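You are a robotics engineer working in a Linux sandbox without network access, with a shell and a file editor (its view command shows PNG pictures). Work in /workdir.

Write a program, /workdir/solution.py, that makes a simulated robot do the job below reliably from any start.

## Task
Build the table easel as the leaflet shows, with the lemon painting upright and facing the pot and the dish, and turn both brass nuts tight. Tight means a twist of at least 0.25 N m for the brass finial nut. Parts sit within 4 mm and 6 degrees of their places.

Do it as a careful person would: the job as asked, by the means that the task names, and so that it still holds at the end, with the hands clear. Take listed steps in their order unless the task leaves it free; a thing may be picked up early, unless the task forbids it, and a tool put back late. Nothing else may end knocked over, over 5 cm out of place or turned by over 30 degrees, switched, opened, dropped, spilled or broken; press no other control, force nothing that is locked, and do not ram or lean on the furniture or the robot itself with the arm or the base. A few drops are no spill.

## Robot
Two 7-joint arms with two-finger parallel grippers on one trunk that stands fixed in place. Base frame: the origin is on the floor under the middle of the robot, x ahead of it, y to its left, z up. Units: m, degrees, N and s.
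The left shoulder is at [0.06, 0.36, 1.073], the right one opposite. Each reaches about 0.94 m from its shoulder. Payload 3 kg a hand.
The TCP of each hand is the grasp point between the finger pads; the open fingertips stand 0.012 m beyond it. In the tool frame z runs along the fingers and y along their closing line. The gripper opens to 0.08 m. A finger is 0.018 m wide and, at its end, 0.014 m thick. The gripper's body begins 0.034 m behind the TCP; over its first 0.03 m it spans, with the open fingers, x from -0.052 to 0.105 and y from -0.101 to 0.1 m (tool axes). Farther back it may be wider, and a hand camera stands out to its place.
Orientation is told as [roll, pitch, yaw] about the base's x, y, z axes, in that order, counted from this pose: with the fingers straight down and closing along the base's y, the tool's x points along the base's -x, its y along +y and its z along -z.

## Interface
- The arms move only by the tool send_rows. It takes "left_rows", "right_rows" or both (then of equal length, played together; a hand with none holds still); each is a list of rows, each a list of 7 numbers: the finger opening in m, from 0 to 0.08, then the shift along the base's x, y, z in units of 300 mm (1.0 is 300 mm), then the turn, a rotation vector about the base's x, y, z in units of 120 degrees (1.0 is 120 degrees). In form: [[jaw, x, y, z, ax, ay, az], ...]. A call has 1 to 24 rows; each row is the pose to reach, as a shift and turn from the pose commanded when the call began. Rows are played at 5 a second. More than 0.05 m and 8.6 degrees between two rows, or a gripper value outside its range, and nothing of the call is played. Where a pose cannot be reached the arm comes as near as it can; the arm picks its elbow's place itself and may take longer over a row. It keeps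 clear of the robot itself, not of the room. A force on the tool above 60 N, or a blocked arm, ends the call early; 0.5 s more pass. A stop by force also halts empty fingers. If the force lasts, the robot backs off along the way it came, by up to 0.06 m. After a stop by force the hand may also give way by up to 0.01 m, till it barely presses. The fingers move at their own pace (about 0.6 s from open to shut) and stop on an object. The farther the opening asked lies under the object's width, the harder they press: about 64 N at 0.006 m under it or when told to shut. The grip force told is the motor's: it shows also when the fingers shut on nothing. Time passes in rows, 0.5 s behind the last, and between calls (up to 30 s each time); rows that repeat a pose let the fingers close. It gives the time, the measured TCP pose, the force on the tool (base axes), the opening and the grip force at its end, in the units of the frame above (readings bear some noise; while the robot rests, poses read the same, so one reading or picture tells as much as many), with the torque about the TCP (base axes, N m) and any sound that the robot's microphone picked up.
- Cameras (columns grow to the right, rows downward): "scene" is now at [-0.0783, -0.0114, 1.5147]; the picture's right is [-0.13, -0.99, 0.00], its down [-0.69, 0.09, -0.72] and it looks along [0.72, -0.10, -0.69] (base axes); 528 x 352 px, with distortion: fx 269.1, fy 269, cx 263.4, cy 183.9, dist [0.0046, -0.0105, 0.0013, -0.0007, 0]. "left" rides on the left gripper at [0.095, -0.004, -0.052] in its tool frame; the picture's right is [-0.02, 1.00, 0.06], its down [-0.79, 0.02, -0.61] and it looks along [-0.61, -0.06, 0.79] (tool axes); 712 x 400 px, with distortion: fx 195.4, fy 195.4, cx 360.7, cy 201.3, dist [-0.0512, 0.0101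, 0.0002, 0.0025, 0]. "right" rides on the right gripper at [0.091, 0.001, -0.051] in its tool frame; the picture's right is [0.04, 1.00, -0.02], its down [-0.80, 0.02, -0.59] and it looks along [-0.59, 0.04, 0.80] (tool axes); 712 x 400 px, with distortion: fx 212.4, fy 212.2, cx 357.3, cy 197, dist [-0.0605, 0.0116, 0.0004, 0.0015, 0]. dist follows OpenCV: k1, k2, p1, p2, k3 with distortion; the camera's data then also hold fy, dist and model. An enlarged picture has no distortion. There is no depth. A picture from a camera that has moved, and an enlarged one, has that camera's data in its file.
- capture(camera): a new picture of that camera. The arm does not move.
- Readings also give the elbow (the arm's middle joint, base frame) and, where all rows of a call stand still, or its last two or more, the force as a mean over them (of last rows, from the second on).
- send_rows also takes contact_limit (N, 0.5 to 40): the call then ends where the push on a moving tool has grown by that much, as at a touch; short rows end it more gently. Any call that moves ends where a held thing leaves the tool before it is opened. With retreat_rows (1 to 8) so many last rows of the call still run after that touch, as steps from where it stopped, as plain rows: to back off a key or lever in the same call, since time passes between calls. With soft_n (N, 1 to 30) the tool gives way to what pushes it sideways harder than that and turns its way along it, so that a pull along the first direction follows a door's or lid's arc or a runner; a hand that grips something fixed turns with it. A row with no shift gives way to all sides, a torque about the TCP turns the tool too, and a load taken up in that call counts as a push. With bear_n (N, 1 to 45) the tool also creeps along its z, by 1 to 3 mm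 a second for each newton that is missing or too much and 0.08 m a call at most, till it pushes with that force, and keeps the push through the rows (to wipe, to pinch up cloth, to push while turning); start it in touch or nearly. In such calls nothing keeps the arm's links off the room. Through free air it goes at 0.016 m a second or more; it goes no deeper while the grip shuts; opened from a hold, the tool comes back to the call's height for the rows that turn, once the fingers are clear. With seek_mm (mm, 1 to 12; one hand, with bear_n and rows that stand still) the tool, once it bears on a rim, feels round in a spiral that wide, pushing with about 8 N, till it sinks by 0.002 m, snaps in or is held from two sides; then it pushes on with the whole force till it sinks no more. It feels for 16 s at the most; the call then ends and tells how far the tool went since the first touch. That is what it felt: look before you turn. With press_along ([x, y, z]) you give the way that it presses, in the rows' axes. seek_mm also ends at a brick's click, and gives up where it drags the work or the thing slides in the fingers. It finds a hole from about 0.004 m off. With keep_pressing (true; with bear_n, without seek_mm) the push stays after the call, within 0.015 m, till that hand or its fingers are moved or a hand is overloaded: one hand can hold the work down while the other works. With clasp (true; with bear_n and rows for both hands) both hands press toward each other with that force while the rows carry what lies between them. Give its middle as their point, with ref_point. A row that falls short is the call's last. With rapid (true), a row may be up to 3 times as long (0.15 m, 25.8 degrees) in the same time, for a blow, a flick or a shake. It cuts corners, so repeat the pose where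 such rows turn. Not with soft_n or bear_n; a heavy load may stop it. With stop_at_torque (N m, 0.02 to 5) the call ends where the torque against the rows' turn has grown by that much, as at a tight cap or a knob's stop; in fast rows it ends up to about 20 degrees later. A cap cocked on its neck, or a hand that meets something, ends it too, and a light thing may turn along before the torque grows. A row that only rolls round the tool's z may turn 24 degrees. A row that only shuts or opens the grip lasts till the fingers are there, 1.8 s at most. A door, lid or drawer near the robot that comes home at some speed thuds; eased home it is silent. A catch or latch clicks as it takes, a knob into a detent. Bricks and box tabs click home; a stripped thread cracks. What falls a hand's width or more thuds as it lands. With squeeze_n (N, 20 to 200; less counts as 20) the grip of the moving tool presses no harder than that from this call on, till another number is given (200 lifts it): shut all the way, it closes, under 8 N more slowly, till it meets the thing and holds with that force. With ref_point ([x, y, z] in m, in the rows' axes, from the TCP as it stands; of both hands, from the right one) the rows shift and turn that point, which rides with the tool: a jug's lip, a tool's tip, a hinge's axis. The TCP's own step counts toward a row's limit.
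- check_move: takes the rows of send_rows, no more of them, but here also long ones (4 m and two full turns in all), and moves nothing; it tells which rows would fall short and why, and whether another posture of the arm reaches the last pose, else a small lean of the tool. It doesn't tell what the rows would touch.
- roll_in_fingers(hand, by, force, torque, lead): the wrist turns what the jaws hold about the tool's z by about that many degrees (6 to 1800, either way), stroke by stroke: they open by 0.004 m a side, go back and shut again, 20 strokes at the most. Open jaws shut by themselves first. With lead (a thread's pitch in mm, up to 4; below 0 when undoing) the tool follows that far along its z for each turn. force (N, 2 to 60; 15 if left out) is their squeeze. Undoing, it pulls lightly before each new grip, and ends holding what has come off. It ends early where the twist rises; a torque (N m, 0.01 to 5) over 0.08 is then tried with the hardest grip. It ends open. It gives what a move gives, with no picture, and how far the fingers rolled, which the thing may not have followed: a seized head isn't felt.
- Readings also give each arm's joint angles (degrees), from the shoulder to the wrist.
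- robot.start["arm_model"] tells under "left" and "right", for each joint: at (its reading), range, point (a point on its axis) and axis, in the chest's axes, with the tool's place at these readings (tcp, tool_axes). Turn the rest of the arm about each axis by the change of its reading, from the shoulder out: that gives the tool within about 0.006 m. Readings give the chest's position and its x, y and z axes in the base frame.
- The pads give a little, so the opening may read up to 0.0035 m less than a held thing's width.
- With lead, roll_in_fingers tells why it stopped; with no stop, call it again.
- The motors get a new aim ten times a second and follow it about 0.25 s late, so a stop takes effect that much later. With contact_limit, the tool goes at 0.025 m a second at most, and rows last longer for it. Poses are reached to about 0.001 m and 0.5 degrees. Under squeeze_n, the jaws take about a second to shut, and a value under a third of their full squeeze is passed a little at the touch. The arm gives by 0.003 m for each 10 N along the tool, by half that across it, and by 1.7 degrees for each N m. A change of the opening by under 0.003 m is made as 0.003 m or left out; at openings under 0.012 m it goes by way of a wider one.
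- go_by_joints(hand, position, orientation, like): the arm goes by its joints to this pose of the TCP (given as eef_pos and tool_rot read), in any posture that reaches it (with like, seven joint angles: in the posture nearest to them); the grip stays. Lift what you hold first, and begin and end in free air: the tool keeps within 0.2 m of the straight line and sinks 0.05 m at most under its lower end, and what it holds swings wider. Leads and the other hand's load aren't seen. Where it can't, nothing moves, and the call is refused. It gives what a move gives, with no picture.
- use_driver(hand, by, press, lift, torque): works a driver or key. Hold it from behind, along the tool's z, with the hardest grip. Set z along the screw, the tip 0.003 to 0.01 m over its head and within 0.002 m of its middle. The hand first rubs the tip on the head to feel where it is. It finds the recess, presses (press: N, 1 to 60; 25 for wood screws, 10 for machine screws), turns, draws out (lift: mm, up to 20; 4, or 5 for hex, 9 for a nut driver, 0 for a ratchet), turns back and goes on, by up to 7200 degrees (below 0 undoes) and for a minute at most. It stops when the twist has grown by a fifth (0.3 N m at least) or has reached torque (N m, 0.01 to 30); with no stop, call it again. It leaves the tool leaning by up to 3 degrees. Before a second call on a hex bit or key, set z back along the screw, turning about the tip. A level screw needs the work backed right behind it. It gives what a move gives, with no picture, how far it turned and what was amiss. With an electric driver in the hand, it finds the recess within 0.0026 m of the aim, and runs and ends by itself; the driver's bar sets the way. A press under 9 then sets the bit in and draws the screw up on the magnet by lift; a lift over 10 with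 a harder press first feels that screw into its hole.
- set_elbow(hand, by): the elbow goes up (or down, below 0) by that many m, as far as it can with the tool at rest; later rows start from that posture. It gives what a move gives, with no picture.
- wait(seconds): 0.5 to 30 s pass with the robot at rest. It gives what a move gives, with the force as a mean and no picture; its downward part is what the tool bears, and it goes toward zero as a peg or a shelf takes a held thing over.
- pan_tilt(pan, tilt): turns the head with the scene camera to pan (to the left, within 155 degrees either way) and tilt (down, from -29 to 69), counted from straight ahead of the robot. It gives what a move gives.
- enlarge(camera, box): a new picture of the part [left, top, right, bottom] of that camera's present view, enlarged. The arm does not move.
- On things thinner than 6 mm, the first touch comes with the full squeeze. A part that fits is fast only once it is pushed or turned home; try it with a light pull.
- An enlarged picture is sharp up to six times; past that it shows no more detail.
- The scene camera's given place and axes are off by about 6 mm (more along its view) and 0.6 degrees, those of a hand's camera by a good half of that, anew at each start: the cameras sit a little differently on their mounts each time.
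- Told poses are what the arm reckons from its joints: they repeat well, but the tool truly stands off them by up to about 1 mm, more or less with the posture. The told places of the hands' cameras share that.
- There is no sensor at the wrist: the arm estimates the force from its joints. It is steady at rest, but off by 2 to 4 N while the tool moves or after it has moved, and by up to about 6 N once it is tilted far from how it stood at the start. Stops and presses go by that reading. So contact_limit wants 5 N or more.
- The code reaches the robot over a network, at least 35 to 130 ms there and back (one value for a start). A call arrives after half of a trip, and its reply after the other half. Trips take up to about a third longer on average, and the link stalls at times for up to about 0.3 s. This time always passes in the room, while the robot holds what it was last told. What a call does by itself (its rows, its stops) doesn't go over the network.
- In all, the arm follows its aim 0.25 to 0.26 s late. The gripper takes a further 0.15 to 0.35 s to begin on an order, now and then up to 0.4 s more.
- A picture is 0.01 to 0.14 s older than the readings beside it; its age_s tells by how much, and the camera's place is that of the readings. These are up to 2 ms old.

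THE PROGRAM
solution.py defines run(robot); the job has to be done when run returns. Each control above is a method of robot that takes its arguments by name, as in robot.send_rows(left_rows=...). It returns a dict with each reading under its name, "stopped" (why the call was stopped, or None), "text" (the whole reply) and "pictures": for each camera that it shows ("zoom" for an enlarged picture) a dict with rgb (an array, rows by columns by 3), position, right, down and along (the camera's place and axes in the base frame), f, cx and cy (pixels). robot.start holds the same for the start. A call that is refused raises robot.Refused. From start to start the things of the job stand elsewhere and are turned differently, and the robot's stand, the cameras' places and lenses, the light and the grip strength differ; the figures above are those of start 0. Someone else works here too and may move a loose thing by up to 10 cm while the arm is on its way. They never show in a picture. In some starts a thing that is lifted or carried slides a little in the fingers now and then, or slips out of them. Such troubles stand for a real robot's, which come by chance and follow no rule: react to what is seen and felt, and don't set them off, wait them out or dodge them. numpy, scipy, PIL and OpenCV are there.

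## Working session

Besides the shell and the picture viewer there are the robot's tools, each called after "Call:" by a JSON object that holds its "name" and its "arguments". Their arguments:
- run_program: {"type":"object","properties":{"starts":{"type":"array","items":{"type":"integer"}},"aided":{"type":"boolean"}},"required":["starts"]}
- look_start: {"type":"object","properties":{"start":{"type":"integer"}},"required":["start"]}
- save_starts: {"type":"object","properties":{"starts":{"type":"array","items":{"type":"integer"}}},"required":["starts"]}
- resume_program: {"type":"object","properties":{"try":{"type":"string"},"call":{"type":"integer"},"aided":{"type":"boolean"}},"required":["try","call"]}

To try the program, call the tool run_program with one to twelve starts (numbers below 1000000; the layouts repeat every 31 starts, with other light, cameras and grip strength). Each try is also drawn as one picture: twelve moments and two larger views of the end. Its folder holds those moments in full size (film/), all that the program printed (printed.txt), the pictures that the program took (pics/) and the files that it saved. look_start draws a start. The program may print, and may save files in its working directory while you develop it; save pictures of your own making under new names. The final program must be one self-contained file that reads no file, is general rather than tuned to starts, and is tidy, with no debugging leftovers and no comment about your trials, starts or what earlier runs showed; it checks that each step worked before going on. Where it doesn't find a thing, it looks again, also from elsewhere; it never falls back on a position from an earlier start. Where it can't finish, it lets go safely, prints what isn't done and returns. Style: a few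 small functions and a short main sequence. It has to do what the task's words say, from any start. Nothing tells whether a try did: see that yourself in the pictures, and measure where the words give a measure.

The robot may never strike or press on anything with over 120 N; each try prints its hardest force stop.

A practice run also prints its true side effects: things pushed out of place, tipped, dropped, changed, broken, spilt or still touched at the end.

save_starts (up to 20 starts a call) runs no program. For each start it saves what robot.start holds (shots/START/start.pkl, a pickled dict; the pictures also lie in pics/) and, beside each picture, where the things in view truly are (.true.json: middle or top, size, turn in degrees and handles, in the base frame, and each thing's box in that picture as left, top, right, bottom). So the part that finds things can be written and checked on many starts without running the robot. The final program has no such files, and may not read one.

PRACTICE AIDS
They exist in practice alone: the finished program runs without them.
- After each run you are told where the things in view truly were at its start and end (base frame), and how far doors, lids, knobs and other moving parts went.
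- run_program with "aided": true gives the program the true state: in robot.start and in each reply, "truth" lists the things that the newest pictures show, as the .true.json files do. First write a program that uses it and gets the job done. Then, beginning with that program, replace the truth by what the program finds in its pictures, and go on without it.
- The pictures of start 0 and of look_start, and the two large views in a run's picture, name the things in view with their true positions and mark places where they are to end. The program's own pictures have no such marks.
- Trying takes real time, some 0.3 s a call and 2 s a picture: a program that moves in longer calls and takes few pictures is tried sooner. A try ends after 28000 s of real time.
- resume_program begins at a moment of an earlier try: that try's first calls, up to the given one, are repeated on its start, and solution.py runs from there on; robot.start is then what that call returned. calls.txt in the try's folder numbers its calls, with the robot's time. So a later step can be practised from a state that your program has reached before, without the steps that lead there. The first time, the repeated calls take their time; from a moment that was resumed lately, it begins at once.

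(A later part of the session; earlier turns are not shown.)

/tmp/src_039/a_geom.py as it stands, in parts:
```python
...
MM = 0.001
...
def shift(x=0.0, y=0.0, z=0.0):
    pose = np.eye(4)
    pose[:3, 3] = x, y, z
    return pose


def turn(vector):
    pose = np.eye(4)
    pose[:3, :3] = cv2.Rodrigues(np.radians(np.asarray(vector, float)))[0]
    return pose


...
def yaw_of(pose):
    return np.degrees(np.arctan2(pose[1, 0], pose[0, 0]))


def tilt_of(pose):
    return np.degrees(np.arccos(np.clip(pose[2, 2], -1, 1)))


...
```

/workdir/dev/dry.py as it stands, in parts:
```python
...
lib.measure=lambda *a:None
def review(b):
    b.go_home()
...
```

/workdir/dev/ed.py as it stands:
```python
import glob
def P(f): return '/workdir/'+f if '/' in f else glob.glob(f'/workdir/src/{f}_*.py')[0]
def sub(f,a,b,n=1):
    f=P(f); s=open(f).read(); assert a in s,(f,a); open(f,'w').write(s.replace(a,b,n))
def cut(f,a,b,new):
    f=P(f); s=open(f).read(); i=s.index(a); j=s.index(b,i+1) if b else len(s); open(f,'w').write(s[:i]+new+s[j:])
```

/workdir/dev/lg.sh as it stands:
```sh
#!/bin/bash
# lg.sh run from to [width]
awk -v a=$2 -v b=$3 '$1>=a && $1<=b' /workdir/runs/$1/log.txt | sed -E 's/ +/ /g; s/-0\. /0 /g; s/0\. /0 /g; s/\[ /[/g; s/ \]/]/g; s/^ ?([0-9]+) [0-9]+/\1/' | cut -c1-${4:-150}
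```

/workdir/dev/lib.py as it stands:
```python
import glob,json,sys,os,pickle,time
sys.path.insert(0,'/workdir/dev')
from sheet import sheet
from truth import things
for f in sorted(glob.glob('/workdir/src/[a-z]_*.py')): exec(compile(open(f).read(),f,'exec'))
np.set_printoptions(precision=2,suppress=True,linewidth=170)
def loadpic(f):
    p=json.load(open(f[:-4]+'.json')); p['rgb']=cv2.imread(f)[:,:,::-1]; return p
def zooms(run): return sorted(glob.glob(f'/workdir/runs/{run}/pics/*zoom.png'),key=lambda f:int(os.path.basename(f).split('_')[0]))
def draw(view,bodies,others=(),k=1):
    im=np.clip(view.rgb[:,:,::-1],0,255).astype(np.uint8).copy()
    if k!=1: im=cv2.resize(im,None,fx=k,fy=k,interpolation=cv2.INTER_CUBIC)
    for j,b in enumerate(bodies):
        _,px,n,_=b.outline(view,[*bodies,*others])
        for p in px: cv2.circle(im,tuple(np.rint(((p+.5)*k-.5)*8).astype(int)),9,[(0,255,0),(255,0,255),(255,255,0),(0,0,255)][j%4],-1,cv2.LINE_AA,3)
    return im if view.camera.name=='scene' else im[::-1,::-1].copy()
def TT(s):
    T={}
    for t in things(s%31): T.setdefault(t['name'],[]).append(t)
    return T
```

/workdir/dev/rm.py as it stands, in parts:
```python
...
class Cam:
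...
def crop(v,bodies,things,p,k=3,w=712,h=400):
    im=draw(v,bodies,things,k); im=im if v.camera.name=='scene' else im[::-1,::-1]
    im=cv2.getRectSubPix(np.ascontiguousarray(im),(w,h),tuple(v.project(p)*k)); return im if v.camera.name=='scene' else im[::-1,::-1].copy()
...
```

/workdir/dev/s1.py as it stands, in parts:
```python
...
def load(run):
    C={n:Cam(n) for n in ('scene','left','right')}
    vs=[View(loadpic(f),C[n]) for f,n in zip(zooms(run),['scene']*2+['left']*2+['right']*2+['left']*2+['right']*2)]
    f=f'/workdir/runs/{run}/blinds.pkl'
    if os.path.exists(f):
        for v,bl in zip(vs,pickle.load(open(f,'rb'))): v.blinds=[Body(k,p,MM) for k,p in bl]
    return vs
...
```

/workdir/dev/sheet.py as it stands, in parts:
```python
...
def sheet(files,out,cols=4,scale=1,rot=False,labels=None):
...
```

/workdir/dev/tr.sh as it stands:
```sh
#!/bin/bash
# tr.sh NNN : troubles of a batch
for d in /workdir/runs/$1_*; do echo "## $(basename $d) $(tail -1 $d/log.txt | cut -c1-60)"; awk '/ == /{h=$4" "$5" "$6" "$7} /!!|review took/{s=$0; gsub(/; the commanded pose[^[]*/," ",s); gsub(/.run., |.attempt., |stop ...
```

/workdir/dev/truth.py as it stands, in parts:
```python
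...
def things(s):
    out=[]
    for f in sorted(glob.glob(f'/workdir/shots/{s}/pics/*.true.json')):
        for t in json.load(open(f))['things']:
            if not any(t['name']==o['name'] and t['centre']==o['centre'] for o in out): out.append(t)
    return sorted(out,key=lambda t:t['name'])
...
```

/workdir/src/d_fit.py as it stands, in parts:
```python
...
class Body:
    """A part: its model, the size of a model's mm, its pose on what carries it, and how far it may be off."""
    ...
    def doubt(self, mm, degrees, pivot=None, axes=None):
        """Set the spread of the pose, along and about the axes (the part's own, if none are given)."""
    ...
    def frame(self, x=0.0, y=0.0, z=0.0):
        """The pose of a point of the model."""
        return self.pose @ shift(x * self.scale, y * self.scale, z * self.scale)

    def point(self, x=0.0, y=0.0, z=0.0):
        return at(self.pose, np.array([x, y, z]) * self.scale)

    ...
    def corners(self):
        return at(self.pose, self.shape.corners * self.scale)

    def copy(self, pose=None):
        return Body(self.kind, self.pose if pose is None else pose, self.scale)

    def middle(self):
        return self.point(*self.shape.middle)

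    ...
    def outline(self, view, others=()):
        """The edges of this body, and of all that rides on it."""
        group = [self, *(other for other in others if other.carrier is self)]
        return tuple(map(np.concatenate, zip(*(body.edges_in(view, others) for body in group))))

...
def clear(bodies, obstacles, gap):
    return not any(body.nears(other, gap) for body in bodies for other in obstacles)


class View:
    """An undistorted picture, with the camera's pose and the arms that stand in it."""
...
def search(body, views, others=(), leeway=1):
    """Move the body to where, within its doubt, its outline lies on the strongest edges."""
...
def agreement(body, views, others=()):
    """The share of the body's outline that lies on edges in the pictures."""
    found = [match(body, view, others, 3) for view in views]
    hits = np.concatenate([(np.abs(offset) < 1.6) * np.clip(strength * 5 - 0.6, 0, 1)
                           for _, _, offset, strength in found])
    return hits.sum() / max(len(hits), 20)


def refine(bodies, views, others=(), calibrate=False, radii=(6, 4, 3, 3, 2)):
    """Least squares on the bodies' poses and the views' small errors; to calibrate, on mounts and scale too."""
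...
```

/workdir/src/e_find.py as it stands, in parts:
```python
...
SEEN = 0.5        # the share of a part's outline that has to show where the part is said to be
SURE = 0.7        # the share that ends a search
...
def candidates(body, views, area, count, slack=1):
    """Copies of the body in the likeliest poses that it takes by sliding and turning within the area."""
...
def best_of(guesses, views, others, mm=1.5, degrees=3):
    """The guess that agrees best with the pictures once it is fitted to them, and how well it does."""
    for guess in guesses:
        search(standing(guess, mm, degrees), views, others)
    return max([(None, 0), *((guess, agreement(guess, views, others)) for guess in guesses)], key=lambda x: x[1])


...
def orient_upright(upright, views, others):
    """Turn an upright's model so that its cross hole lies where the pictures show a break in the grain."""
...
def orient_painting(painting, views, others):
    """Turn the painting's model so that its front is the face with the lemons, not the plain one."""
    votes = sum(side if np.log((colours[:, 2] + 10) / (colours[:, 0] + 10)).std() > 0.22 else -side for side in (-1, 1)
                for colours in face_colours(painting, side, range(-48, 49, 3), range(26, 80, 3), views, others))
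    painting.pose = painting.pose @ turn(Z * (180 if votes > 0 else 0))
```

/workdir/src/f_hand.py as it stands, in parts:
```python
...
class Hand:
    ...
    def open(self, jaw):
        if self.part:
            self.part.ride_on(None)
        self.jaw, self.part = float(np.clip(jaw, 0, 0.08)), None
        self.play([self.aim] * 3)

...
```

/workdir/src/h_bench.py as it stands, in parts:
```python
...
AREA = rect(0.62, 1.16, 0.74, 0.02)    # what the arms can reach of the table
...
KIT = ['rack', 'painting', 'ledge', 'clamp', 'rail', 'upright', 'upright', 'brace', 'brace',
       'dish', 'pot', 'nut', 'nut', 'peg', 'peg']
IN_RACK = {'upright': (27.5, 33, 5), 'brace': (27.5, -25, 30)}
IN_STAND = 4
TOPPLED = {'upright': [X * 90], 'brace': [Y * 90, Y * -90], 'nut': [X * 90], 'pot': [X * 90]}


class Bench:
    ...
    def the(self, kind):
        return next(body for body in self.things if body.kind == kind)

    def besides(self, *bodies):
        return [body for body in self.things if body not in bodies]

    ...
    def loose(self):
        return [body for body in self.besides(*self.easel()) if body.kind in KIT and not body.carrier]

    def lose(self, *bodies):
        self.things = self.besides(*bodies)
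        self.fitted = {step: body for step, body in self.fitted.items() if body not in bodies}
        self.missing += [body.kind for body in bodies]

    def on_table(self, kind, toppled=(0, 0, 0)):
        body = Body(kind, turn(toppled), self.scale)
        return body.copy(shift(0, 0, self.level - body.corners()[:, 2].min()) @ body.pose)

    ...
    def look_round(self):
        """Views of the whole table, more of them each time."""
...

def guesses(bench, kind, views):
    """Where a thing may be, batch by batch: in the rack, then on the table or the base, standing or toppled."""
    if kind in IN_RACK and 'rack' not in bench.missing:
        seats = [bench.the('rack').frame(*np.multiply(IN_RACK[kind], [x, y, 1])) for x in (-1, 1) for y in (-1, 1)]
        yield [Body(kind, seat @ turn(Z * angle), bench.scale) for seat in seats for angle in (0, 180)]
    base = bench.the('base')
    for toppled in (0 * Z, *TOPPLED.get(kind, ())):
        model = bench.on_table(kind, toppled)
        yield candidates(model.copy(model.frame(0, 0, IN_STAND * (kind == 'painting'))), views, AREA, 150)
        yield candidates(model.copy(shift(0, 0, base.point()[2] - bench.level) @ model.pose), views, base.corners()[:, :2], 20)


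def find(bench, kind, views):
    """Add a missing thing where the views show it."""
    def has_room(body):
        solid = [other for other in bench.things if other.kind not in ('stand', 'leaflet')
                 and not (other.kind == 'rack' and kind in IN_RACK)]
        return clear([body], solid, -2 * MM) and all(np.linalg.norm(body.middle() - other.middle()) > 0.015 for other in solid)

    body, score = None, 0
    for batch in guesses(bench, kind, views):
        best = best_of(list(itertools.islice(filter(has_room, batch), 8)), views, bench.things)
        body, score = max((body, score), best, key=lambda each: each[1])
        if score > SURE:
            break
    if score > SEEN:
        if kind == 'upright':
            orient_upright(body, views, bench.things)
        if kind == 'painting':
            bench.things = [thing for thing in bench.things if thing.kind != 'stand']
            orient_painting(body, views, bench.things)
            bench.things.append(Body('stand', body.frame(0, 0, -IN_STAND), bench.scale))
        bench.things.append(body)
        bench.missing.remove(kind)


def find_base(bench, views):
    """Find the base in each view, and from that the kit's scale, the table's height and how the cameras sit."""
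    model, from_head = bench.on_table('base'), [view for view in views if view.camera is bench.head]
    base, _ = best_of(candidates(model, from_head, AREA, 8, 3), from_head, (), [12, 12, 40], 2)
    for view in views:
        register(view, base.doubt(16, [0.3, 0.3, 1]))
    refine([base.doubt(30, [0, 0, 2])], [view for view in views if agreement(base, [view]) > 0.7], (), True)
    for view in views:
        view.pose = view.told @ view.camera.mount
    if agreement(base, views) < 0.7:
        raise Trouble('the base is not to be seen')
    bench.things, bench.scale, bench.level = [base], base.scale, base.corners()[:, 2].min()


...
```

Call:
{"name": "run_program", "arguments": {"starts": [148,149,150,151,152,153,154], "aided": true}}

```text
start 148: the program ran to its end; ended at 648 s after 500 calls; force stops 0; side effects: easel base hangs over the edge; easel brace was dropped, not set down; picture: runs/046_start148/film.png
truly, at the start (base frame, m): easel base middle [0.774, 0.063, 0.754], turned -88.0 degrees; easel upright middle [0.88, -0.089, 0.855], turned 113.0 degrees; easel brace middle [0.827, -0.111, 0.786], turned -67.0 degrees; ledge peg middle [0.602, -0.146, 0.745], turned 141.0 degrees; easel upright middle [0.902, -0.14, 0.855], turned 113.0 degrees; easel brace middle [0.849, -0.163, 0.786], turned -67.0 degrees; ledge peg middle [0.64, -0.261, 0.745], turned -28.0 degrees; easel ledge middle [0.795, 0.232, 0.749], turned -4.0 degrees; lemon painting middle [0.598, 0.252, 0.789], turned 96.0 degrees; dark clamp bar middle [0.743, 0.313, 0.748], turned -14.0 degrees; easel head rail middle [0.848, 0.401, 0.747], turned 18.0 degrees; blue water pot middle [0.757, -0.284, 0.761], turned 32.0 degrees; white paint dish middle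 [0.724, -0.131, 0.75], turned -19.0 degrees; brass finial nut middle [0.699, -0.211, 0.747], turned -65.0 degrees; brass finial nut middle [0.638, -0.041, 0.747], turned -107.0 degrees; slotted block middle [0.598, 0.252, 0.751], turned -84.0 degrees
truly, at the end (base frame, m): easel base middle [0.627, -0.049, 0.754], turned -143.0 degrees; easel upright middle [0.702, -0.024, 0.855], turned 37.0 degrees; easel brace middle [0.724, -0.052, 0.782], turned -143.0 degrees; ledge peg middle [0.599, -0.241, 0.745], turned 120.0 degrees; easel upright middle [0.582, -0.114, 0.855], turned -143.0 degrees; easel brace middle [0.839, -0.172, 0.777], turned 60.0 degrees; ledge peg middle [0.64, -0.261, 0.745], turned -28.0 degrees; easel ledge middle [0.795, 0.232, 0.749], turned -4.0 degrees; lemon painting middle [0.598, 0.252, 0.789], turned 96.0 degrees; dark clamp bar middle [0.743, 0.313, 0.748], turned -14.0 degrees; easel head rail middle [0.848, 0.401, 0.747], turned 18.0 degrees; blue water pot middle [0.757, -0.284, 0.761], turned 32.0 degrees; white paint dish middle [0.68, -0.34, 0.75], turned -24.0 degrees; brass finial nut middle [0.699, -0.211, 0.747], turned -65.0 degrees; brass finial nut middle [0.581, 0.119, 0.747], turned -122.0 degrees; slotted block middle [0.598, 0.252, 0.751], turned -84.0 degrees
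Stopped: no brace is to be seen. Not done: brace, peg, peg, ledge, painting, clamp, rail, nut, nut, dish, pot

start 149: the program ran to its end; ended at 666 s after 503 calls; force stops 0; side effects: none; picture: runs/046_start149/film.png
truly, at the start (base frame, m): easel base middle [0.737, -0.023, 0.749], turned -111.0 degrees; easel upright middle [0.964, -0.128, 0.848], turned 92.0 degrees; easel brace middle [0.907, -0.13, 0.78], turned -88.0 degrees; ledge peg middle [0.692, -0.149, 0.74], turned -122.0 degrees; easel upright middle [0.966, -0.183, 0.848], turned 92.0 degrees; easel brace middle [0.909, -0.185, 0.78], turned -88.0 degrees; ledge peg middle [0.665, -0.315, 0.74], turned 146.0 degrees; easel ledge middle [0.827, 0.141, 0.744], turned -2.0 degrees; lemon painting middle [0.634, 0.253, 0.783], turned 83.0 degrees; dark clamp bar middle [0.781, 0.218, 0.743], turned 5.0 degrees; easel head rail middle [0.827, 0.299, 0.742], turned -24.0 degrees; blue water pot middle [0.695, -0.224, 0.756], turned 12.0 degrees; white paint dish middle [0.77, -0.199, 0.745], turned 22.0 degrees; brass finial nut middle [0.787, -0.354, 0.742], turned -120.0 degrees; brass finial nut middle [0.667, -0.388, 0.742], turned -93.0 degrees; slotted block middle [0.634, 0.253, 0.746], turned -97.0 degrees
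truly, at the end (base frame, m): easel base middle [0.638, -0.01, 0.749], turned -160.0 degrees; easel upright middle [0.716, -0.007, 0.848], turned -160.0 degrees; easel brace middle [0.589, -0.092, 0.776], turned -160.0 degrees; ledge peg middle [0.584, -0.281, 0.74], turned -150.0 degrees; easel upright middle [0.577, -0.059, 0.848], turned -160.0 degrees; easel brace middle [0.729, -0.04, 0.776], turned -160.0 degrees; ledge peg middle [0.665, -0.315, 0.74], turned 146.0 degrees; easel ledge middle [0.827, 0.141, 0.744], turned -2.0 degrees; lemon painting middle [0.634, 0.253, 0.783], turned 83.0 degrees; dark clamp bar middle [0.781, 0.218, 0.743], turned 5.0 degrees; easel head rail middle [0.827, 0.299, 0.742], turned -24.0 degrees; blue water pot middle [0.695, -0.224, 0.756], turned 12.0 degrees; white paint dish middle [0.77, -0.199, 0.745], turned 22.0 degrees; brass finial nut middle [0.787, -0.354, 0.742], turned -120.0 degrees; brass finial nut middle [0.667, -0.388, 0.742], turned -93.0 degrees; slotted block middle [0.634, 0.253, 0.746], turned -97.0 degrees

start 150: the program ran to its end; ended at 709 s after 506 calls; force stops 0; side effects: none; picture: runs/046_start150/film.png
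truly, at the start (base frame, m): easel base middle [0.774, 0.059, 0.743], turned -80.0 degrees; easel upright middle [0.784, -0.101, 0.838], turned 120.0 degrees; easel brace middle [0.736, -0.129, 0.773], turned -60.0 degrees; ledge peg middle [0.69, -0.31, 0.735], turned 140.0 degrees; easel upright middle [0.81, -0.147, 0.838], turned 120.0 degrees; easel brace middle [0.763, -0.174, 0.773], turned -60.0 degrees; ledge peg middle [0.579, -0.07, 0.735], turned -121.0 degrees; easel ledge middle [0.815, 0.235, 0.738], turned -3.0 degrees; lemon painting middle [0.614, 0.314, 0.776], turned 103.0 degrees; dark clamp bar middle [0.764, 0.313, 0.738], turned 3.0 degrees; easel head rail middle [0.717, 0.412, 0.737], turned 16.0 degrees; blue water pot middle [0.756, -0.308, 0.75], turned -26.0 degrees; white paint dish middle [0.922, -0.226, 0.739], turned 18.0 degrees; brass finial nut middle [0.686, -0.08, 0.737], turned -86.0 degrees; brass finial nut middle [0.575, -0.142, 0.737], turned -135.0 degrees; parts block middle [0.769, -0.14, 0.745], turned -60.0 degrees
truly, at the end (base frame, m): easel base middle [0.62, -0.055, 0.743], turned -143.0 degrees; easel upright middle [0.69, -0.031, 0.838], turned 37.0 degrees; easel brace middle [0.597, -0.143, 0.769], turned -143.0 degrees; ledge peg middle [0.69, -0.31, 0.735], turned 140.0 degrees; easel upright middle [0.577, -0.116, 0.838], turned -144.0 degrees; easel brace middle [0.711, -0.059, 0.769], turned -144.0 degrees; ledge peg middle [0.6, -0.36, 0.735], turned -90.0 degrees; easel ledge middle [0.815, 0.235, 0.738], turned -3.0 degrees; lemon painting middle [0.614, 0.314, 0.776], turned 103.0 degrees; dark clamp bar middle [0.764, 0.313, 0.738], turned 3.0 degrees; easel head rail middle [0.717, 0.412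, 0.737], turned 16.0 degrees; blue water pot middle [0.756, -0.308, 0.75], turned -26.0 degrees; brass finial nut middle [0.662, -0.219, 0.737], turned -54.0 degrees; brass finial nut middle [0.581, -0.259, 0.737], turned -131.0 degrees; parts block middle [0.77, -0.14, 0.745], turned -60.0 degrees; slotted block middle [0.614, 0.314, 0.74], turned -77.0 degrees

start 151: the program ran to its end; ended at 711 s after 564 calls; force stops 0; side effects: none; picture: runs/046_start151/film.png
truly, at the start (base frame, m): easel base middle [0.739, -0.05, 0.754], turned -118.0 degrees; easel upright middle [0.907, -0.203, 0.853], turned 77.0 degrees; easel brace middle [0.852, -0.19, 0.785], turned -103.0 degrees; ledge peg middle [0.7, -0.189, 0.745], turned 15.0 degrees; easel upright middle [0.895, -0.257, 0.853], turned 77.0 degrees; easel brace middle [0.839, -0.244, 0.785], turned -103.0 degrees; ledge peg middle [0.647, -0.192, 0.745], turned -103.0 degrees; easel ledge middle [0.774, 0.136, 0.749], turned -14.0 degrees; lemon painting middle [0.652, 0.244, 0.788], turned 103.0 degrees; dark clamp bar middle [0.794, 0.206, 0.748], turned -15.0 degrees; easel head rail middle [0.807, 0.278, 0.747], turned -8.0 degrees; blue water pot middle [0.663, -0.316, 0.761], turned 2.0 degrees; white paint dish middle [0.678, -0.395, 0.75], turned -23.0 degrees; brass finial nut middle [0.58, -0.08, 0.747], turned -101.0 degrees; brass finial nut middle [0.544, -0.3, 0.747], turned -90.0 degrees; slotted block middle [0.652, 0.244, 0.751], turned -77.0 degrees
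truly, at the end (base frame, m): easel base middle [0.62, -0.055, 0.754], turned -143.0 degrees; easel upright middle [0.577, -0.119, 0.853], turned -142.0 degrees; easel brace middle [0.715, -0.058, 0.781], turned -143.0 degrees; ledge peg middle [0.542, -0.4, 0.745], turned -90.0 degrees; easel upright middle [0.694, -0.03, 0.853], turned -143.0 degrees; easel brace middle [0.871, -0.253, 0.782], turned -101.0 degrees; ledge peg middle [0.605, -0.257, 0.745], turned -59.0 degrees; easel ledge middle [0.774, 0.136, 0.749], turned -14.0 degrees; lemon painting middle [0.652, 0.244, 0.788], turned 103.0 degrees; dark clamp bar middle [0.794, 0.206, 0.748], turned -15.0 degrees; easel head rail middle [0.807, 0.278, 0.747], turned -8.0 degrees; blue water pot middle [0.663, -0.316, 0.761], turned 2.0 degrees; white paint dish middle [0.678, -0.395, 0.75], turned -23.0 degrees; brass finial nut middle [0.541, -0.219, 0.747], turned -127.0 degrees; brass finial nut middle [0.544, -0.3, 0.747], turned -90.0 degrees
Stopped: no hand can take the brace as it lies. Not done: brace, peg, peg, ledge, painting, clamp, rail, nut, nut, dish, pot

start 152: the program ran to its end; ended at 640 s after 492 calls; force stops 0; side effects: none; picture: runs/046_start152/film.png
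truly, at the start (base frame, m): easel base middle [0.721, -0.014, 0.748], turned -64.0 degrees; easel upright middle [0.822, -0.201, 0.841], turned 91.0 degrees; easel brace middle [0.768, -0.202, 0.777], turned -89.0 degrees; ledge peg middle [0.641, -0.15, 0.739], turned -106.0 degrees; easel upright middle [0.823, -0.253, 0.841], turned -92.0 degrees; easel brace middle [0.769, -0.254, 0.777], turned -89.0 degrees; ledge peg middle [0.685, -0.191, 0.739], turned 179.0 degrees; easel ledge middle [0.808, 0.172, 0.743], turned -5.0 degrees; lemon painting middle [0.625, 0.313, 0.78], turned 57.0 degrees; dark clamp bar middle [0.809, 0.24, 0.742], turned -6.0 degrees; easel head rail middle [0.754, 0.317, 0.742], turned 22.0 degrees; blue water pot middle [0.687, -0.364, 0.754], turned -47.0 degrees; white paint dish middle [0.746, -0.331, 0.744], turned -31.0 degrees; brass finial nut middle [0.651, -0.28, 0.742], turned -98.0 degrees; brass finial nut middle [0.575, -0.303, 0.742], turned -126.0 degrees; slotted block middle [0.625, 0.313, 0.745], turned -123.0 degrees
truly, at the end (base frame, m): easel base middle [0.619, -0.056, 0.748], turned -143.0 degrees; easel upright middle [0.689, -0.033, 0.841], turned 37.0 degrees; easel brace middle [0.709, -0.059, 0.774], turned -144.0 degrees; ledge peg middle [0.58, 0.159, 0.739], turned -30.0 degrees; easel upright middle [0.577, -0.116, 0.841], turned 36.0 degrees; easel brace middle [0.597, -0.143, 0.774], turned -144.0 degrees; ledge peg middle [0.579, -0.4, 0.739], turned 90.0 degrees; easel ledge middle [0.808, 0.172, 0.743], turned -5.0 degrees; lemon painting middle [0.625, 0.313, 0.78], turned 57.0 degrees; dark clamp bar middle [0.809, 0.24, 0.742], turned -6.0 degrees; easel head rail middle [0.754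, 0.317, 0.742], turned 22.0 degrees; blue water pot middle [0.687, -0.364, 0.754], turned -47.0 degrees; white paint dish middle [0.746, -0.331, 0.744], turned -31.0 degrees; brass finial nut middle [0.651, -0.28, 0.742], turned -98.0 degrees; brass finial nut middle [0.591, -0.36, 0.742], turned -126.0 degrees; parts block middle [0.791, -0.227, 0.749], turned -89.0 degrees

start 153: the program ran to its end; ended at 641 s after 457 calls; force stops 0; side effects: easel base hangs over the edge; picture: runs/046_start153/film.png
truly, at the start (base frame, m): easel base middle [0.767, 0.134, 0.761], turned -80.0 degrees; easel upright middle [0.789, -0.014, 0.858], turned 131.0 degrees; easel brace middle [0.748, -0.053, 0.792], turned -46.0 degrees; ledge peg middle [0.653, -0.224, 0.752], turned -161.0 degrees; easel upright middle [0.826, -0.053, 0.858], turned 134.0 degrees; easel brace middle [0.786, -0.092, 0.792], turned -46.0 degrees; ledge peg middle [0.639, -0.153, 0.752], turned -63.0 degrees; easel ledge middle [0.722, 0.286, 0.756], turned 4.0 degrees; lemon painting middle [0.572, 0.28, 0.795], turned 89.0 degrees; dark clamp bar middle [0.732, 0.366, 0.755], turned 3.0 degrees; easel head rail middle [0.624, 0.461, 0.754], turned -8.0 degrees; blue water pot middle [0.748, -0.254, 0.767], turned 8.0 degrees; white paint dish middle [0.847, -0.195, 0.757], turned -16.0 degrees; brass finial nut middle [0.69, -0.183, 0.754], turned -96.0 degrees; brass finial nut middle [0.597, -0.023, 0.754], turned -88.0 degrees; slotted block middle [0.572, 0.28, 0.758], turned -91.0 degrees
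truly, at the end (base frame, m): easel base middle [0.592, 0.021, 0.761], turned -143.0 degrees; easel upright middle [0.664, 0.046, 0.858], turned -142.0 degrees; easel brace middle [0.685, 0.018, 0.788], turned -143.0 degrees; ledge peg middle [0.653, -0.224, 0.752], turned -161.0 degrees; easel upright middle [0.549, -0.042, 0.858], turned -143.0 degrees; easel brace middle [0.57, -0.07, 0.788], turned -143.0 degrees; ledge peg middle [0.593, -0.146, 0.752], turned 41.0 degrees; easel ledge middle [0.722, 0.286, 0.756], turned 4.0 degrees; lemon painting middle [0.572, 0.28, 0.795], turned 89.0 degrees; dark clamp bar middle [0.732, 0.366, 0.755], turned 3.0 degrees; easel head rail middle [0.624, 0.461, 0.754], turned -8.0 degrees; blue water pot middle [0.748, -0.254, 0.767], turned 8.0 degrees; white paint dish middle [0.847, -0.195, 0.757], turned -16.0 degrees; brass finial nut middle [0.69, -0.184, 0.754], turned -95.0 degrees; brass finial nut middle [0.582, -0.24, 0.754], turned -103.0 degrees; parts block middle [0.783, -0.056, 0.763], turned -47.0 degrees

start 154: the program ran to its end; ended at 674 s after 512 calls; force stops 0; side effects: none; picture: runs/046_start154/film.png
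truly, at the start (base frame, m): easel base middle [0.729, -0.042, 0.748], turned -102.0 degrees; easel upright middle [0.825, -0.226, 0.844], turned 66.0 degrees; easel brace middle [0.775, -0.203, 0.779], turned -114.0 degrees; ledge peg middle [0.648, -0.184, 0.74], turned -83.0 degrees; easel upright middle [0.804, -0.274, 0.844], turned 66.0 degrees; easel brace middle [0.753, -0.252, 0.779], turned -114.0 degrees; ledge peg middle [0.671, -0.288, 0.74], turned -150.0 degrees; easel ledge middle [0.787, 0.143, 0.743], turned 0.0 degrees; lemon painting middle [0.624, 0.16, 0.782], turned 86.0 degrees; dark clamp bar middle [0.805, 0.241, 0.743], turned 13.0 degrees; easel head rail middle [0.73, 0.277, 0.742], turned 18.0 degrees; blue water pot middle [0.691, -0.362, 0.755], turned 25.0 degrees; white paint dish middle [0.853, -0.362, 0.744], turned -9.0 degrees; brass finial nut middle [0.596, -0.215, 0.742], turned -75.0 degrees; brass finial nut middle [0.609, -0.311, 0.742], turned -70.0 degrees; slotted block middle [0.624, 0.16, 0.745], turned -94.0 degrees
truly, at the end (base frame, m): easel base middle [0.623, -0.053, 0.748], turned -140.0 degrees; easel upright middle [0.693, -0.026, 0.844], turned 40.0 degrees; easel brace middle [0.604, -0.233, 0.779], turned -115.0 degrees; ledge peg middle [0.58, -0.4, 0.74], turned -90.0 degrees; easel upright middle [0.832, -0.447, 0.743], turned 37.0 degrees; easel brace middle [0.581, -0.281, 0.779], turned -115.0 degrees; ledge peg middle [0.581, -0.403, 0.747], turned -180.0 degrees; easel ledge middle [0.787, 0.143, 0.743], turned 0.0 degrees; lemon painting middle [0.624, 0.16, 0.782], turned 86.0 degrees; dark clamp bar middle [0.805, 0.241, 0.743], turned 13.0 degrees; easel head rail middle [0.73, 0.277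, 0.742], turned 18.0 degrees; blue water pot middle [0.691, -0.362, 0.755], turned 25.0 degrees; white paint dish middle [0.853, -0.362, 0.744], turned -8.0 degrees; brass finial nut middle [0.562, -0.18, 0.742], turned -10.0 degrees; brass finial nut middle [0.56, -0.34, 0.742], turned -76.0 degrees; parts block middle [0.614, -0.266, 0.75], turned -115.0 degrees
Stopped: no hand can take the upright as it lies. Not done: upright, brace, brace, peg, peg, ledge, painting, clamp, rail, nut, nut, dish, pot
```

```bash
cd /workdir; dev/tr.sh 046 200 | grep -v "slipped in the"
```

```text
## 046_start148  500   648 END elb 0.3621 real 709 cpu 73
[4 fit upright 1] 211 294 !! DROP upright 13
   249 332 review took 10 new [(upright, array([ 903. , -141.3, 746.2]), 0)] missing []
[6 fit brace 1] 398 543 !! DROP brace 25
   440 585 review took 10 new [] missing [brace]
   440 585 !! no brace is to be seen [fit, fetch]
   470 616 review took 10 new [] missing [brace]
   470 616 !! no brace is to be seen [fit, fetch]
   500 648 review took 10 new [] missing [brace]
   500 648 !! no brace is to be seen [fit, fetch]
## 046_start149  503   666 END elb 0.3631 real 743 cpu 56
[3 fit upright -1] 132 191 !! DROP upright 0
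   170 229 review took 10 new [(upright, array([ 929.1, -133.9, 740.7]), 0)] missing []
[5 fit brace -1] 307 393 !! DROP brace 22
   345 430 review took 10 new [(brace, array([ 869. , -298.2, 742.5]), 90), (peg, array([ 581.5, -278.7, 740.3]), 0)] missing []
## 046_start150  506   709 END elb 0.365 real 827 cpu 103
[3 fit upright -1] 160 236 !! DROP upright 29
   199 275 review took 10 new [(upright, array([ 783.5, -102.2, 735.7]), 0)] missing []
[6 fit brace 1] 400 569 !! DROP brace 5
   439 607 review took 10 new [(brace, array([ 736. , -128.7, 759.7]), 0)] missing []
## 046_start151  564   700 END elb 0.3621 real 772 cpu 70
   107 126 review took 10 new [(nut, array([ 571.1, -126.5, 741.6]), 0)] missing []
[3 fit upright -1] 208 286 !! DROP upright 9
   246 323 review took 10 new [(upright, array([ 893.2, -256.3, 746.1]), 0)] missing []
[5 fit brace -1] 378 493 !! DROP brace 30
   419 534 review took 10 new [] missing [brace]
[6 fit brace 1] 522 668 review took 10 new [] missing [brace]
   522 668 !! no brace is to be seen [fit, fetch]
   552 700 review took 10 new [(brace, array([938.9, 49.3, 747.3]), 90)] missing []
   552 700 !! no hand can take the brace as it lies [fit, fetch, make_room]
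   558 700 !! no hand can take the brace as it lies [fit, fetch, make_room]
   564 700 !! no hand can take the brace as it lies [fit, fetch, make_room]
## 046_start152  492   640 END elb 0.3661 real 714 cpu 53
[2 slide_base real 100] 158 218 review took 10 new [(nut, array([ 590. , -360. , 736.1]), 0), (peg, array([578.9, 156.8, 739.9]), 0)] missing []
[4 fit upright 1] 216 293 !! DROP upright 17
   254 328 review took 10 new [(upright, array([ 821.3, -254.1, 740.7]), 0)] missing []
[6 fit brace 1] 396 522 !! DROP brace 10
   434 558 review took 10 new [(brace, array([ 767.3, -253.6, 763.9]), 0)] missing []
## 046_start153  457   641 END elb 0.361 real 711 cpu 77
[4 fit upright 1] 172 241 !! DROP upright 8
   210 280 review took 10 new [(upright, array([825. , -53.8, 753.3]), 0)] missing []
[6 fit brace 1] 358 507 !! DROP brace 10
   396 547 review took 10 new [(brace, array([ 659. , -144.2, 754.7]), 90), (peg, array([ 594.6, -147.6, 752.6]), 0)] missing []
## 046_start154  512   674 END elb 0.367 real 733 cpu 68
[3 fit upright -1] 133 176 review took 10 new [(peg, array([610.6, 172.3, 739.8]), 0)] missing []
   143 196 !! DROP upright 6
   181 232 review took 10 new [(upright, array([ 770.2, -364. , 743.8]), 90)] missing []
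[4 fit upright 1] 293 378 review took 10 new [(peg, array([ 578.6, -400.9, 740.4]), 0)] missing []
   304 401 !! no hand can take the upright as it lies [fit, fetch, make_room]
   327 430 !! no hand can take the upright as it lies [fit, fetch, make_room]
   363 464 review took 10 new [(peg, array([609.6, 174.6, 739.4]), 0)] missing []
   412 553 !! no hand can take the upright as it lies [fit, fetch, make_room]
   448 587 review took 10 new [(peg, array([607. , 165.1, 739.8]), 0)] missing []
   476 640 !! no hand can take the upright as it lies [fit, fetch, make_room]
[5 free_hands real 703] 512 674 review took 10 new [(peg, array([604.4, 155.2, 739.9]), 0)] missing []
```

```bash
cd /workdir/dev && cat rm.py; ls ../runs/046_start154/pics | sed -n '40,75p' | tr '\n' ' '; sed -n 104,134p ../runs/046_start154/calls.txt | grep enlarge | tr '\n' ' '; ./lg.sh 046_start154 50 110 150
```

```text
# offline replay of measurements
from lib import *
class Cam:
    def __init__(s,n,m): s.name=n; s.mount=m
def loadm(run,n):
    d=f'/workdir/runs/{run}'; m=pickle.load(open(f'{d}/m{n:04d}.pkl','rb')); Zs=zooms(run)
    en=[int(l.split()[0]) for l in open(d+'/calls.txt') if 'enlarge' in l]; en=en[len(en)-len(Zs):]
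    off=0
    things=[Body(*t[:3]) for t in m['things']]; bodies=[]
    for k,p,s,pv,sp in m['bodies']: b=Body(k,p,s); b.pivot,b.spread=pv,sp; bodies.append(b)
    views=[View(loadpic(Zs[en.index(c+off)]),Cam(nm,mt),[Body(k,p,MM) for k,p in bl]) for c,nm,mt,bl in m['views']]
    return bodies,views,things+bodies
def crop(v,bodies,things,p,k=3,w=712,h=400):
    im=draw(v,bodies,things,k); im=im if v.camera.name=='scene' else im[::-1,::-1]
    im=cv2.getRectSubPix(np.ascontiguousarray(im),(w,h),tuple(v.project(p)*k)); return im if v.camera.name=='scene' else im[::-1,::-1].copy()
if __name__=='__main__':
    ims=[]
    for n in sys.argv[2:]:
        b,vs,t=loadm(sys.argv[1],int(n))
        for x in b: search(x,vs,t)
        refine(b,vs,t)
        ims+=[crop(v,b,t,b[0].point(0,0,8),2.5) for v in vs[::len(vs)//2]]
    sheet(ims,'/tmp/s.jpg',2)
065_zoom.png 071_zoom.json 071_zoom.png 082_zoom.json 082_zoom.png 083_zoom.json 083_zoom.png 102_zoom.json 102_zoom.png 122_zoom.json 122_zoom.png 123_zoom.json 123_zoom.png 124_zoom.json 124_zoom.png 125_zoom.json 125_zoom.png 126_zoom.json 126_zoom.png 127_zoom.json 127_zoom.png 128_zoom.json 128_zoom.png 129_zoom.json 129_zoom.png 136_zoom.json 136_zoom.png 137_zoom.json 137_zoom.png 149_zoom.json 149_zoom.png 150_zoom.json 150_zoom.png 162_zoom.json 162_zoom.png 178_zoom.json 104 150.6 s enlarge 105 150.7 s enlarge 106 150.9 s enlarge 107 151.0 s enlarge 108 151.1 s enlarge 109 151.2 s enlarge 115 157.5 s enlarge 116 157.6 s enlarge 127 169.4 s enlarge 128 169.5 s enlarge 56 put_aside peg
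61 meas | peg [0.1 0 0 0 0 0] a92T[0.6 0.2 0.3]t0
63 feel right False short [0.2 0 0.2] F [-1.2, 0.0, 1.1]
64 feel right True short [0.2 0 -6.6] F [-0.8, 0.3, 1.1]
65 grip right peg 18.0/18.7 [0 -15.1 8.6] [6.4 0 -0.1 0] 40.6
71 meas | peg [1.7 0.6 -0.1 0.2 -1.9 0.1] a91,41T[1.6 0.1 0]t0
74 feel right True short [-1. -0.1 -14.9] F [-0.1, 1.1, -0.2]
86 meas | bas [-0.6 0.5 0 0 0 0] a100T[0.1 0.2 0.6]t0
88 feel left False short [0 0.2 0.1] F [0.3, -1.9, 0.6]
89 feel left True short [-0.4 1. -6.4] F [0.4, -0.3, 0.9]
90 grip left base 15.3/16.2 [-4.7 -58.9 6.7] [-11.8 0 0.1 0] 41.0
103 == 3 fit upright -1 real 177 cpu 21
```

```bash
cd /workdir/dev && cat > /tmp/v.py <<'E'
import sys; sys.path.insert(0,'/workdir/dev')
from rm import *
run='046_start154'; d=f'/workdir/runs/{run}'
st=pickle.load(open(d+'/state03.pkl','rb')); things=[Body(k,p,s) for k,p,s,_ in st['things']]
Zs=zooms(run); en=[int(l.split()[0]) for l in open(d+'/calls.txt') if 'enlarge' in l]; print(len(Zs),len(en))
peg=min((b for b in things if b.kind=='peg'),key=lambda b:b.point()[1]); print(peg.middle(),yaw_of(peg.pose),tilt_of(peg.pose))
ims=[]
for c,i in ((102,0),(105,0),(109,2),(128,2)):
    v=View(loadpic(Zs[en.index(c)]),Cam(['scene','left','right'][i],st['mounts'][i]),[])
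    print(c,agreement(peg,[v],things),len(peg.outline(v,things)[0]))
    ims.append(crop(v,[peg],things,peg.point(),5,356,260))
sheet(ims,'/tmp/s.jpg',4)
E
python /tmp/v.py
```

```text
115 115
[ 0.58 -0.4   0.74] -90.13167266749029 0.16754127427292023
102 0.0 0
105 0.5344183 26
109 0.5588235 34
128 0.5483871 31
```

View /tmp/s.jpg

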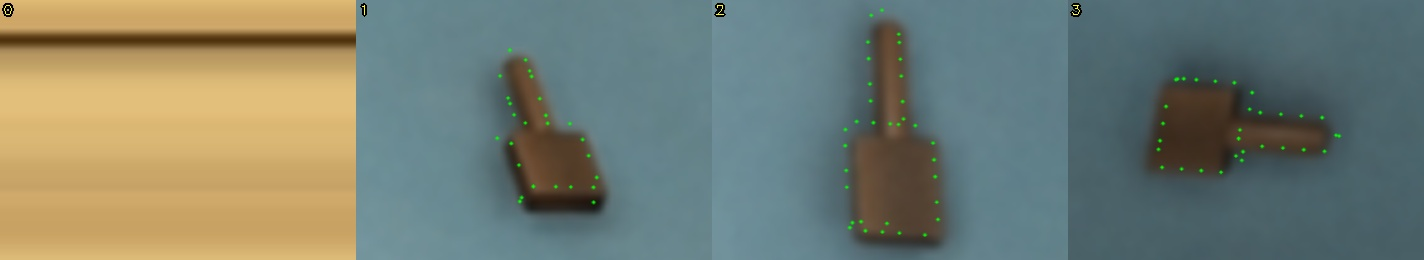

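```bash
cd /workdir/dev && python - <<'E'
from ed import *
cut('h','def guesses(','def find_base(','''def guesses(bench, kind, views):
    """Where a thing may be, batch by batch: in the rack, then on the table, base or rack, standing or toppled."""
    if kind in IN_RACK and 'rack' not in bench.missing:
        seats = [bench.the('rack').frame(*np.multiply(IN_RACK[kind], [x, y, 1])) for x in (-1, 1) for y in (-1, 1)]
        yield [Body(kind, seat @ turn(Z * angle), bench.scale) for seat in seats for angle in (0, 180)]
    shelves = [body.corners() for body in bench.things if body.kind in ('base', 'rack')]
    for toppled in (0 * Z, *TOPPLED.get(kind, ())):
        model = bench.on_table(kind, toppled)
        yield candidates(model.copy(model.frame(0, 0, IN_STAND * (kind == 'painting'))), views, AREA, 300)
        for shelf in shelves:
            yield candidates(model.copy(shift(0, 0, shelf[:, 2].max() - bench.level) @ model.pose), views, shelf[:, :2], 20)


def has_room(bench, body):
    """Whether a thing could be there without running into another one."""
    solid = [other for other in bench.things if other.kind not in ('leaflet', HOLDER.get(body.kind))]
    return clear([body], solid, -2 * MM) and all(np.linalg.norm(body.middle() - other.middle()) > 0.015 for other in solid)


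def best_guess(bench, kind, views):
    """The first guess that the views bear out surely, or else the best one; and how well they do."""
    best = None, 0
    for batch in guesses(bench, kind, views):
        possible = filter(partial(has_room, bench), batch)
        for _ in range(3):
            best = max(best, best_of(list(itertools.islice(possible, 8)), views, bench.things), key=lambda each: each[1])
            if best[1] > SURE:
                return best
    return best


def find(bench, kind, views):
    """Add a missing thing where the views show it."""
    body, share = best_guess(bench, kind, views)
    if share > SEEN:
        if kind == 'upright':
            orient_upright(body, views, bench.things)
        if kind == 'painting':
            bench.things = [thing for thing in bench.things if thing.kind != 'stand']
            orient_painting(body, views, bench.things)
            bench.things.append(Body('stand', body.frame(0, 0, -IN_STAND), bench.scale))
        bench.things.append(body)
        bench.missing.remove(kind)


''')
sub('h','''IN_STAND = 4
''','''IN_STAND = 4
HOLDER = {'upright': 'rack', 'brace': 'rack', 'painting': 'stand'}
''')
cut('h','def review(',None,'''def still_there(bench, body, views):
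    """Whether a thing shows where it was, or surely right beside that."""
    if agreement(body, views, bench.things) > SEEN:
        return True
    near, share = best_of([body.copy()], views, bench.besides(body), [2.5, 2.5, 0])
    if share > SURE:
        body.pose = near.pose
    return share > SURE


def review(bench):
    """Look over the table, and search from more sides for what is missing or no longer where it was."""
    base = bench.the('base')
    for views in bench.look_round():
        search(base.doubt([3, 3, 0], [0, 0, 1]), views, bench.things)
        refine([base], views, bench.things)
        gone = [body for body in (base, *bench.loose()) if not still_there(bench, body, views)]
        if not gone and not bench.missing:
            return
    if base in gone:
        base.pose = best_of([base.copy(), *candidates(base, views, AREA, 8, 2)], views, (), [4, 4, 0])[0].pose
        gone.remove(base)
    bench.lose(*gone)
    for kind in sorted(bench.missing, key=KIT.index):
        find(bench, kind, views)
''')
E
python - <<'E'
import pickle,glob,re,numpy as np
for run in sorted(glob.glob('/workdir/runs/046_*'))[:7]:
    f=open(run+'/arm.pkl','rb'); H=[]; ex=None
    while True:
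        try: n,o=pickle.load(f)
        except EOFError: break
        for l in o.get('text','').split('\n'):
            if l.startswith('hardest press'): ex=l; H.append((n,re.findall(r'[\d.]+',l)[0]))
    print(run[-8:],ex,[h for n,h in H][:40])
E
cat dry.py
```

```text
start148 None []
start149 None []
start150 None []
start151 None []
start152 None []
start153 None []
start154 None []
import lib
from lib import *
from s1 import NAME
class R0:
    def __init__(s,st): s.start=st
    def capture(s,camera): return s.start
    def pan_tilt(s,**k): pass
CHECK=True; OUT=[]; ROWS=[0]
def play(h,poses,**k):
    p0=h.aim
    if not len(poses): return
    for p in poses:
        assert apart(p0,p,50,8.6)<1,(step_to(p0,p)); p0=p
        w,t=h.wrist(p)
        if np.linalg.norm(w-h.shoulder)>.715 or abs(t)>164: OUT.append('!reach'); break
    if CHECK:
        hit={f'!{a.kind[:2]}-{o.kind}' for p in [*poses[::3],poses[-1]] for a in h.bodies(p,h.width)[2:] for o in B.besides(h.part) if not(h.part and o.carrier is h.part) and a.nears(o,0.001)}
        OUT.extend(x for x in hit if x not in OUT[-3:])
    ROWS[0]+=len(poses)+3; h.pose=h.aim=poses[-1]
    if not h.part: h.width=h.jaw
Hand.play=play
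def swing(h,p): ROWS[0]+=7; h.pose=h.aim=p
Hand.swing=swing
lib.sight=lambda *a:None
def shows(b,p,j,play=0): p.ride_on(None); p.pose=j.pose(j.depth); return True
lib.shows_up=shows
def feel(h,goal,newtons=7):
    if newtons==6: h.play([shift(0,0,-.0015)@h.aim]); return True
    if h.part:
        low=h.part.copy(goal@inv(h.grip)).corners()[:,2].min()-B.level
        if low<0: h.play(between(h.aim,shift(0,0,-low)@goal,2,2)); return True
    h.play(between(h.aim,goal,2,2)); return False
Hand.feel=feel
def shut_on(h,part,width):
    h.jaw=0;h.width=width;h.part=part;part.ride_on(h); g=h.grip
    OUT.append(f"{h.name[0].upper()}{part.kind[:2]}{tilt_of(g@DOWN):.0f}")
Hand.shut_on=shut_on
Bench.look=lambda *a:None
lib.measure=lambda *a:None
def review(b):
    b.go_home()
lib.review=review
lib.FINISHES['nut']=lambda b,j,n:take_end(b,j.hands[0],b.fitted['clamp',0])
ti=lib.try_in
lib.try_in=lambda h,j,c:advance(h,j,17,22) if j.kind=='peg' else ti(h,j,c)
lib.entry_depth=lambda h,j:0
def world(s):
    T=TT(s); sc=T['easel base'][0]['size'][0]/210; z=T['easel base'][0]['centre'][2]-13*sc; B=[Body('table',shift(.5,-.48,z),MM)]
    for k,n in NAME.items():
        for t in T.get(n,[]):
            b=Body(k,upright_at(t['centre'],t['yaw']),sc); b.pose=b.frame(*-b.shape.middle); b.pose[2,3]=z+sc*{'base':26,'upright':5,'brace':30,'peg':4,'painting':4}.get(k,0); B.append(b)
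    U=[b for b in B if b.kind=='upright']; d=U[0].point()-U[1].point(); d*=-np.sign(d[1]); p=(U[0].point()+U[1].point())/2; p[2]=z
    B.append(Body('rack',upright_at(p,np.degrees(np.arctan2(d[1],d[0])))@shift(0,-33*sc),sc))
    B.append(Body('stand',[b for b in B if b.kind=='painting'][0].frame(0,0,-4),sc))
    B[0].pose[1,3]=min(-.33,min(b.point()[1] for b in B[1:])-.075); B[0].pose[0,3]=min(.55,min(b.point()[0] for b in B[1:])-.045)
    B.append(Body('leaflet',B[0].frame(430,600)@turn(-Z*90),MM))
    return B,sc,z
def survey(b):
    global B; B=b; b.things,b.scale,b.level=world(S)
lib.survey=survey
po=lib.post_observer
def post(b,h,j,d):
    po(b,h,j,d); o=h.other
    if apart(o.aim,o.home,1,1)<1: OUT.append('(noobs)')
lib.post_observer=post
rt=lib.route
def why(hand,pose,obst,arm):
    bs=hand.bodies(pose,max(hand.width,hand.jaw))+([hand.part.copy(pose@inv(hand.grip))] if hand.part else [])
    return coordinates(hand,pose).round(2),float(hand.strain(pose)),[(a.kind,o.kind) for a in bs for o in [*obst,*arm] if a.nears(o,0)]
def travel(b,hand,goal,tr=Bench.travel):
    try: tr(b,hand,goal)
    except Trouble: OUT.append(str([why(hand,p,b.besides(hand.part),hand.other.bodies()) for p in (hand.aim,shift(0,0,.025)@hand.aim,goal,shift(0,0,.05)@goal,shift(0,0,.1)@goal)])); raise
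Bench.travel=travel
def attempt(b,step,*a):
    try:
        if step is not survey: review(b)
        step(b,*a)
        if step is lib.slide_base: p=b.the('base').pose; OUT.append(f'[{p[0,3]:.2f} {p[1,3]:.2f} {yaw_of(p):.0f}]')
    except Trouble as e: OUT.append(f'FAIL {step.__name__} {a if step is fit else ""} {e}'); raise StopIteration
lib.attempt=attempt
st=pickle.load(open(f'/workdir/shots/0/start.pkl','rb'))
if __name__=='__main__':
  for S in map(int,sys.argv[1:]):
    OUT.clear(); ROWS[0]=0; t0=time.time()
    try: lib.run(R0(st))
    except StopIteration: pass
    print(S,f'{time.time()-t0:.0f}s {ROWS[0]/5:.0f}',*OUT,flush=True)
```

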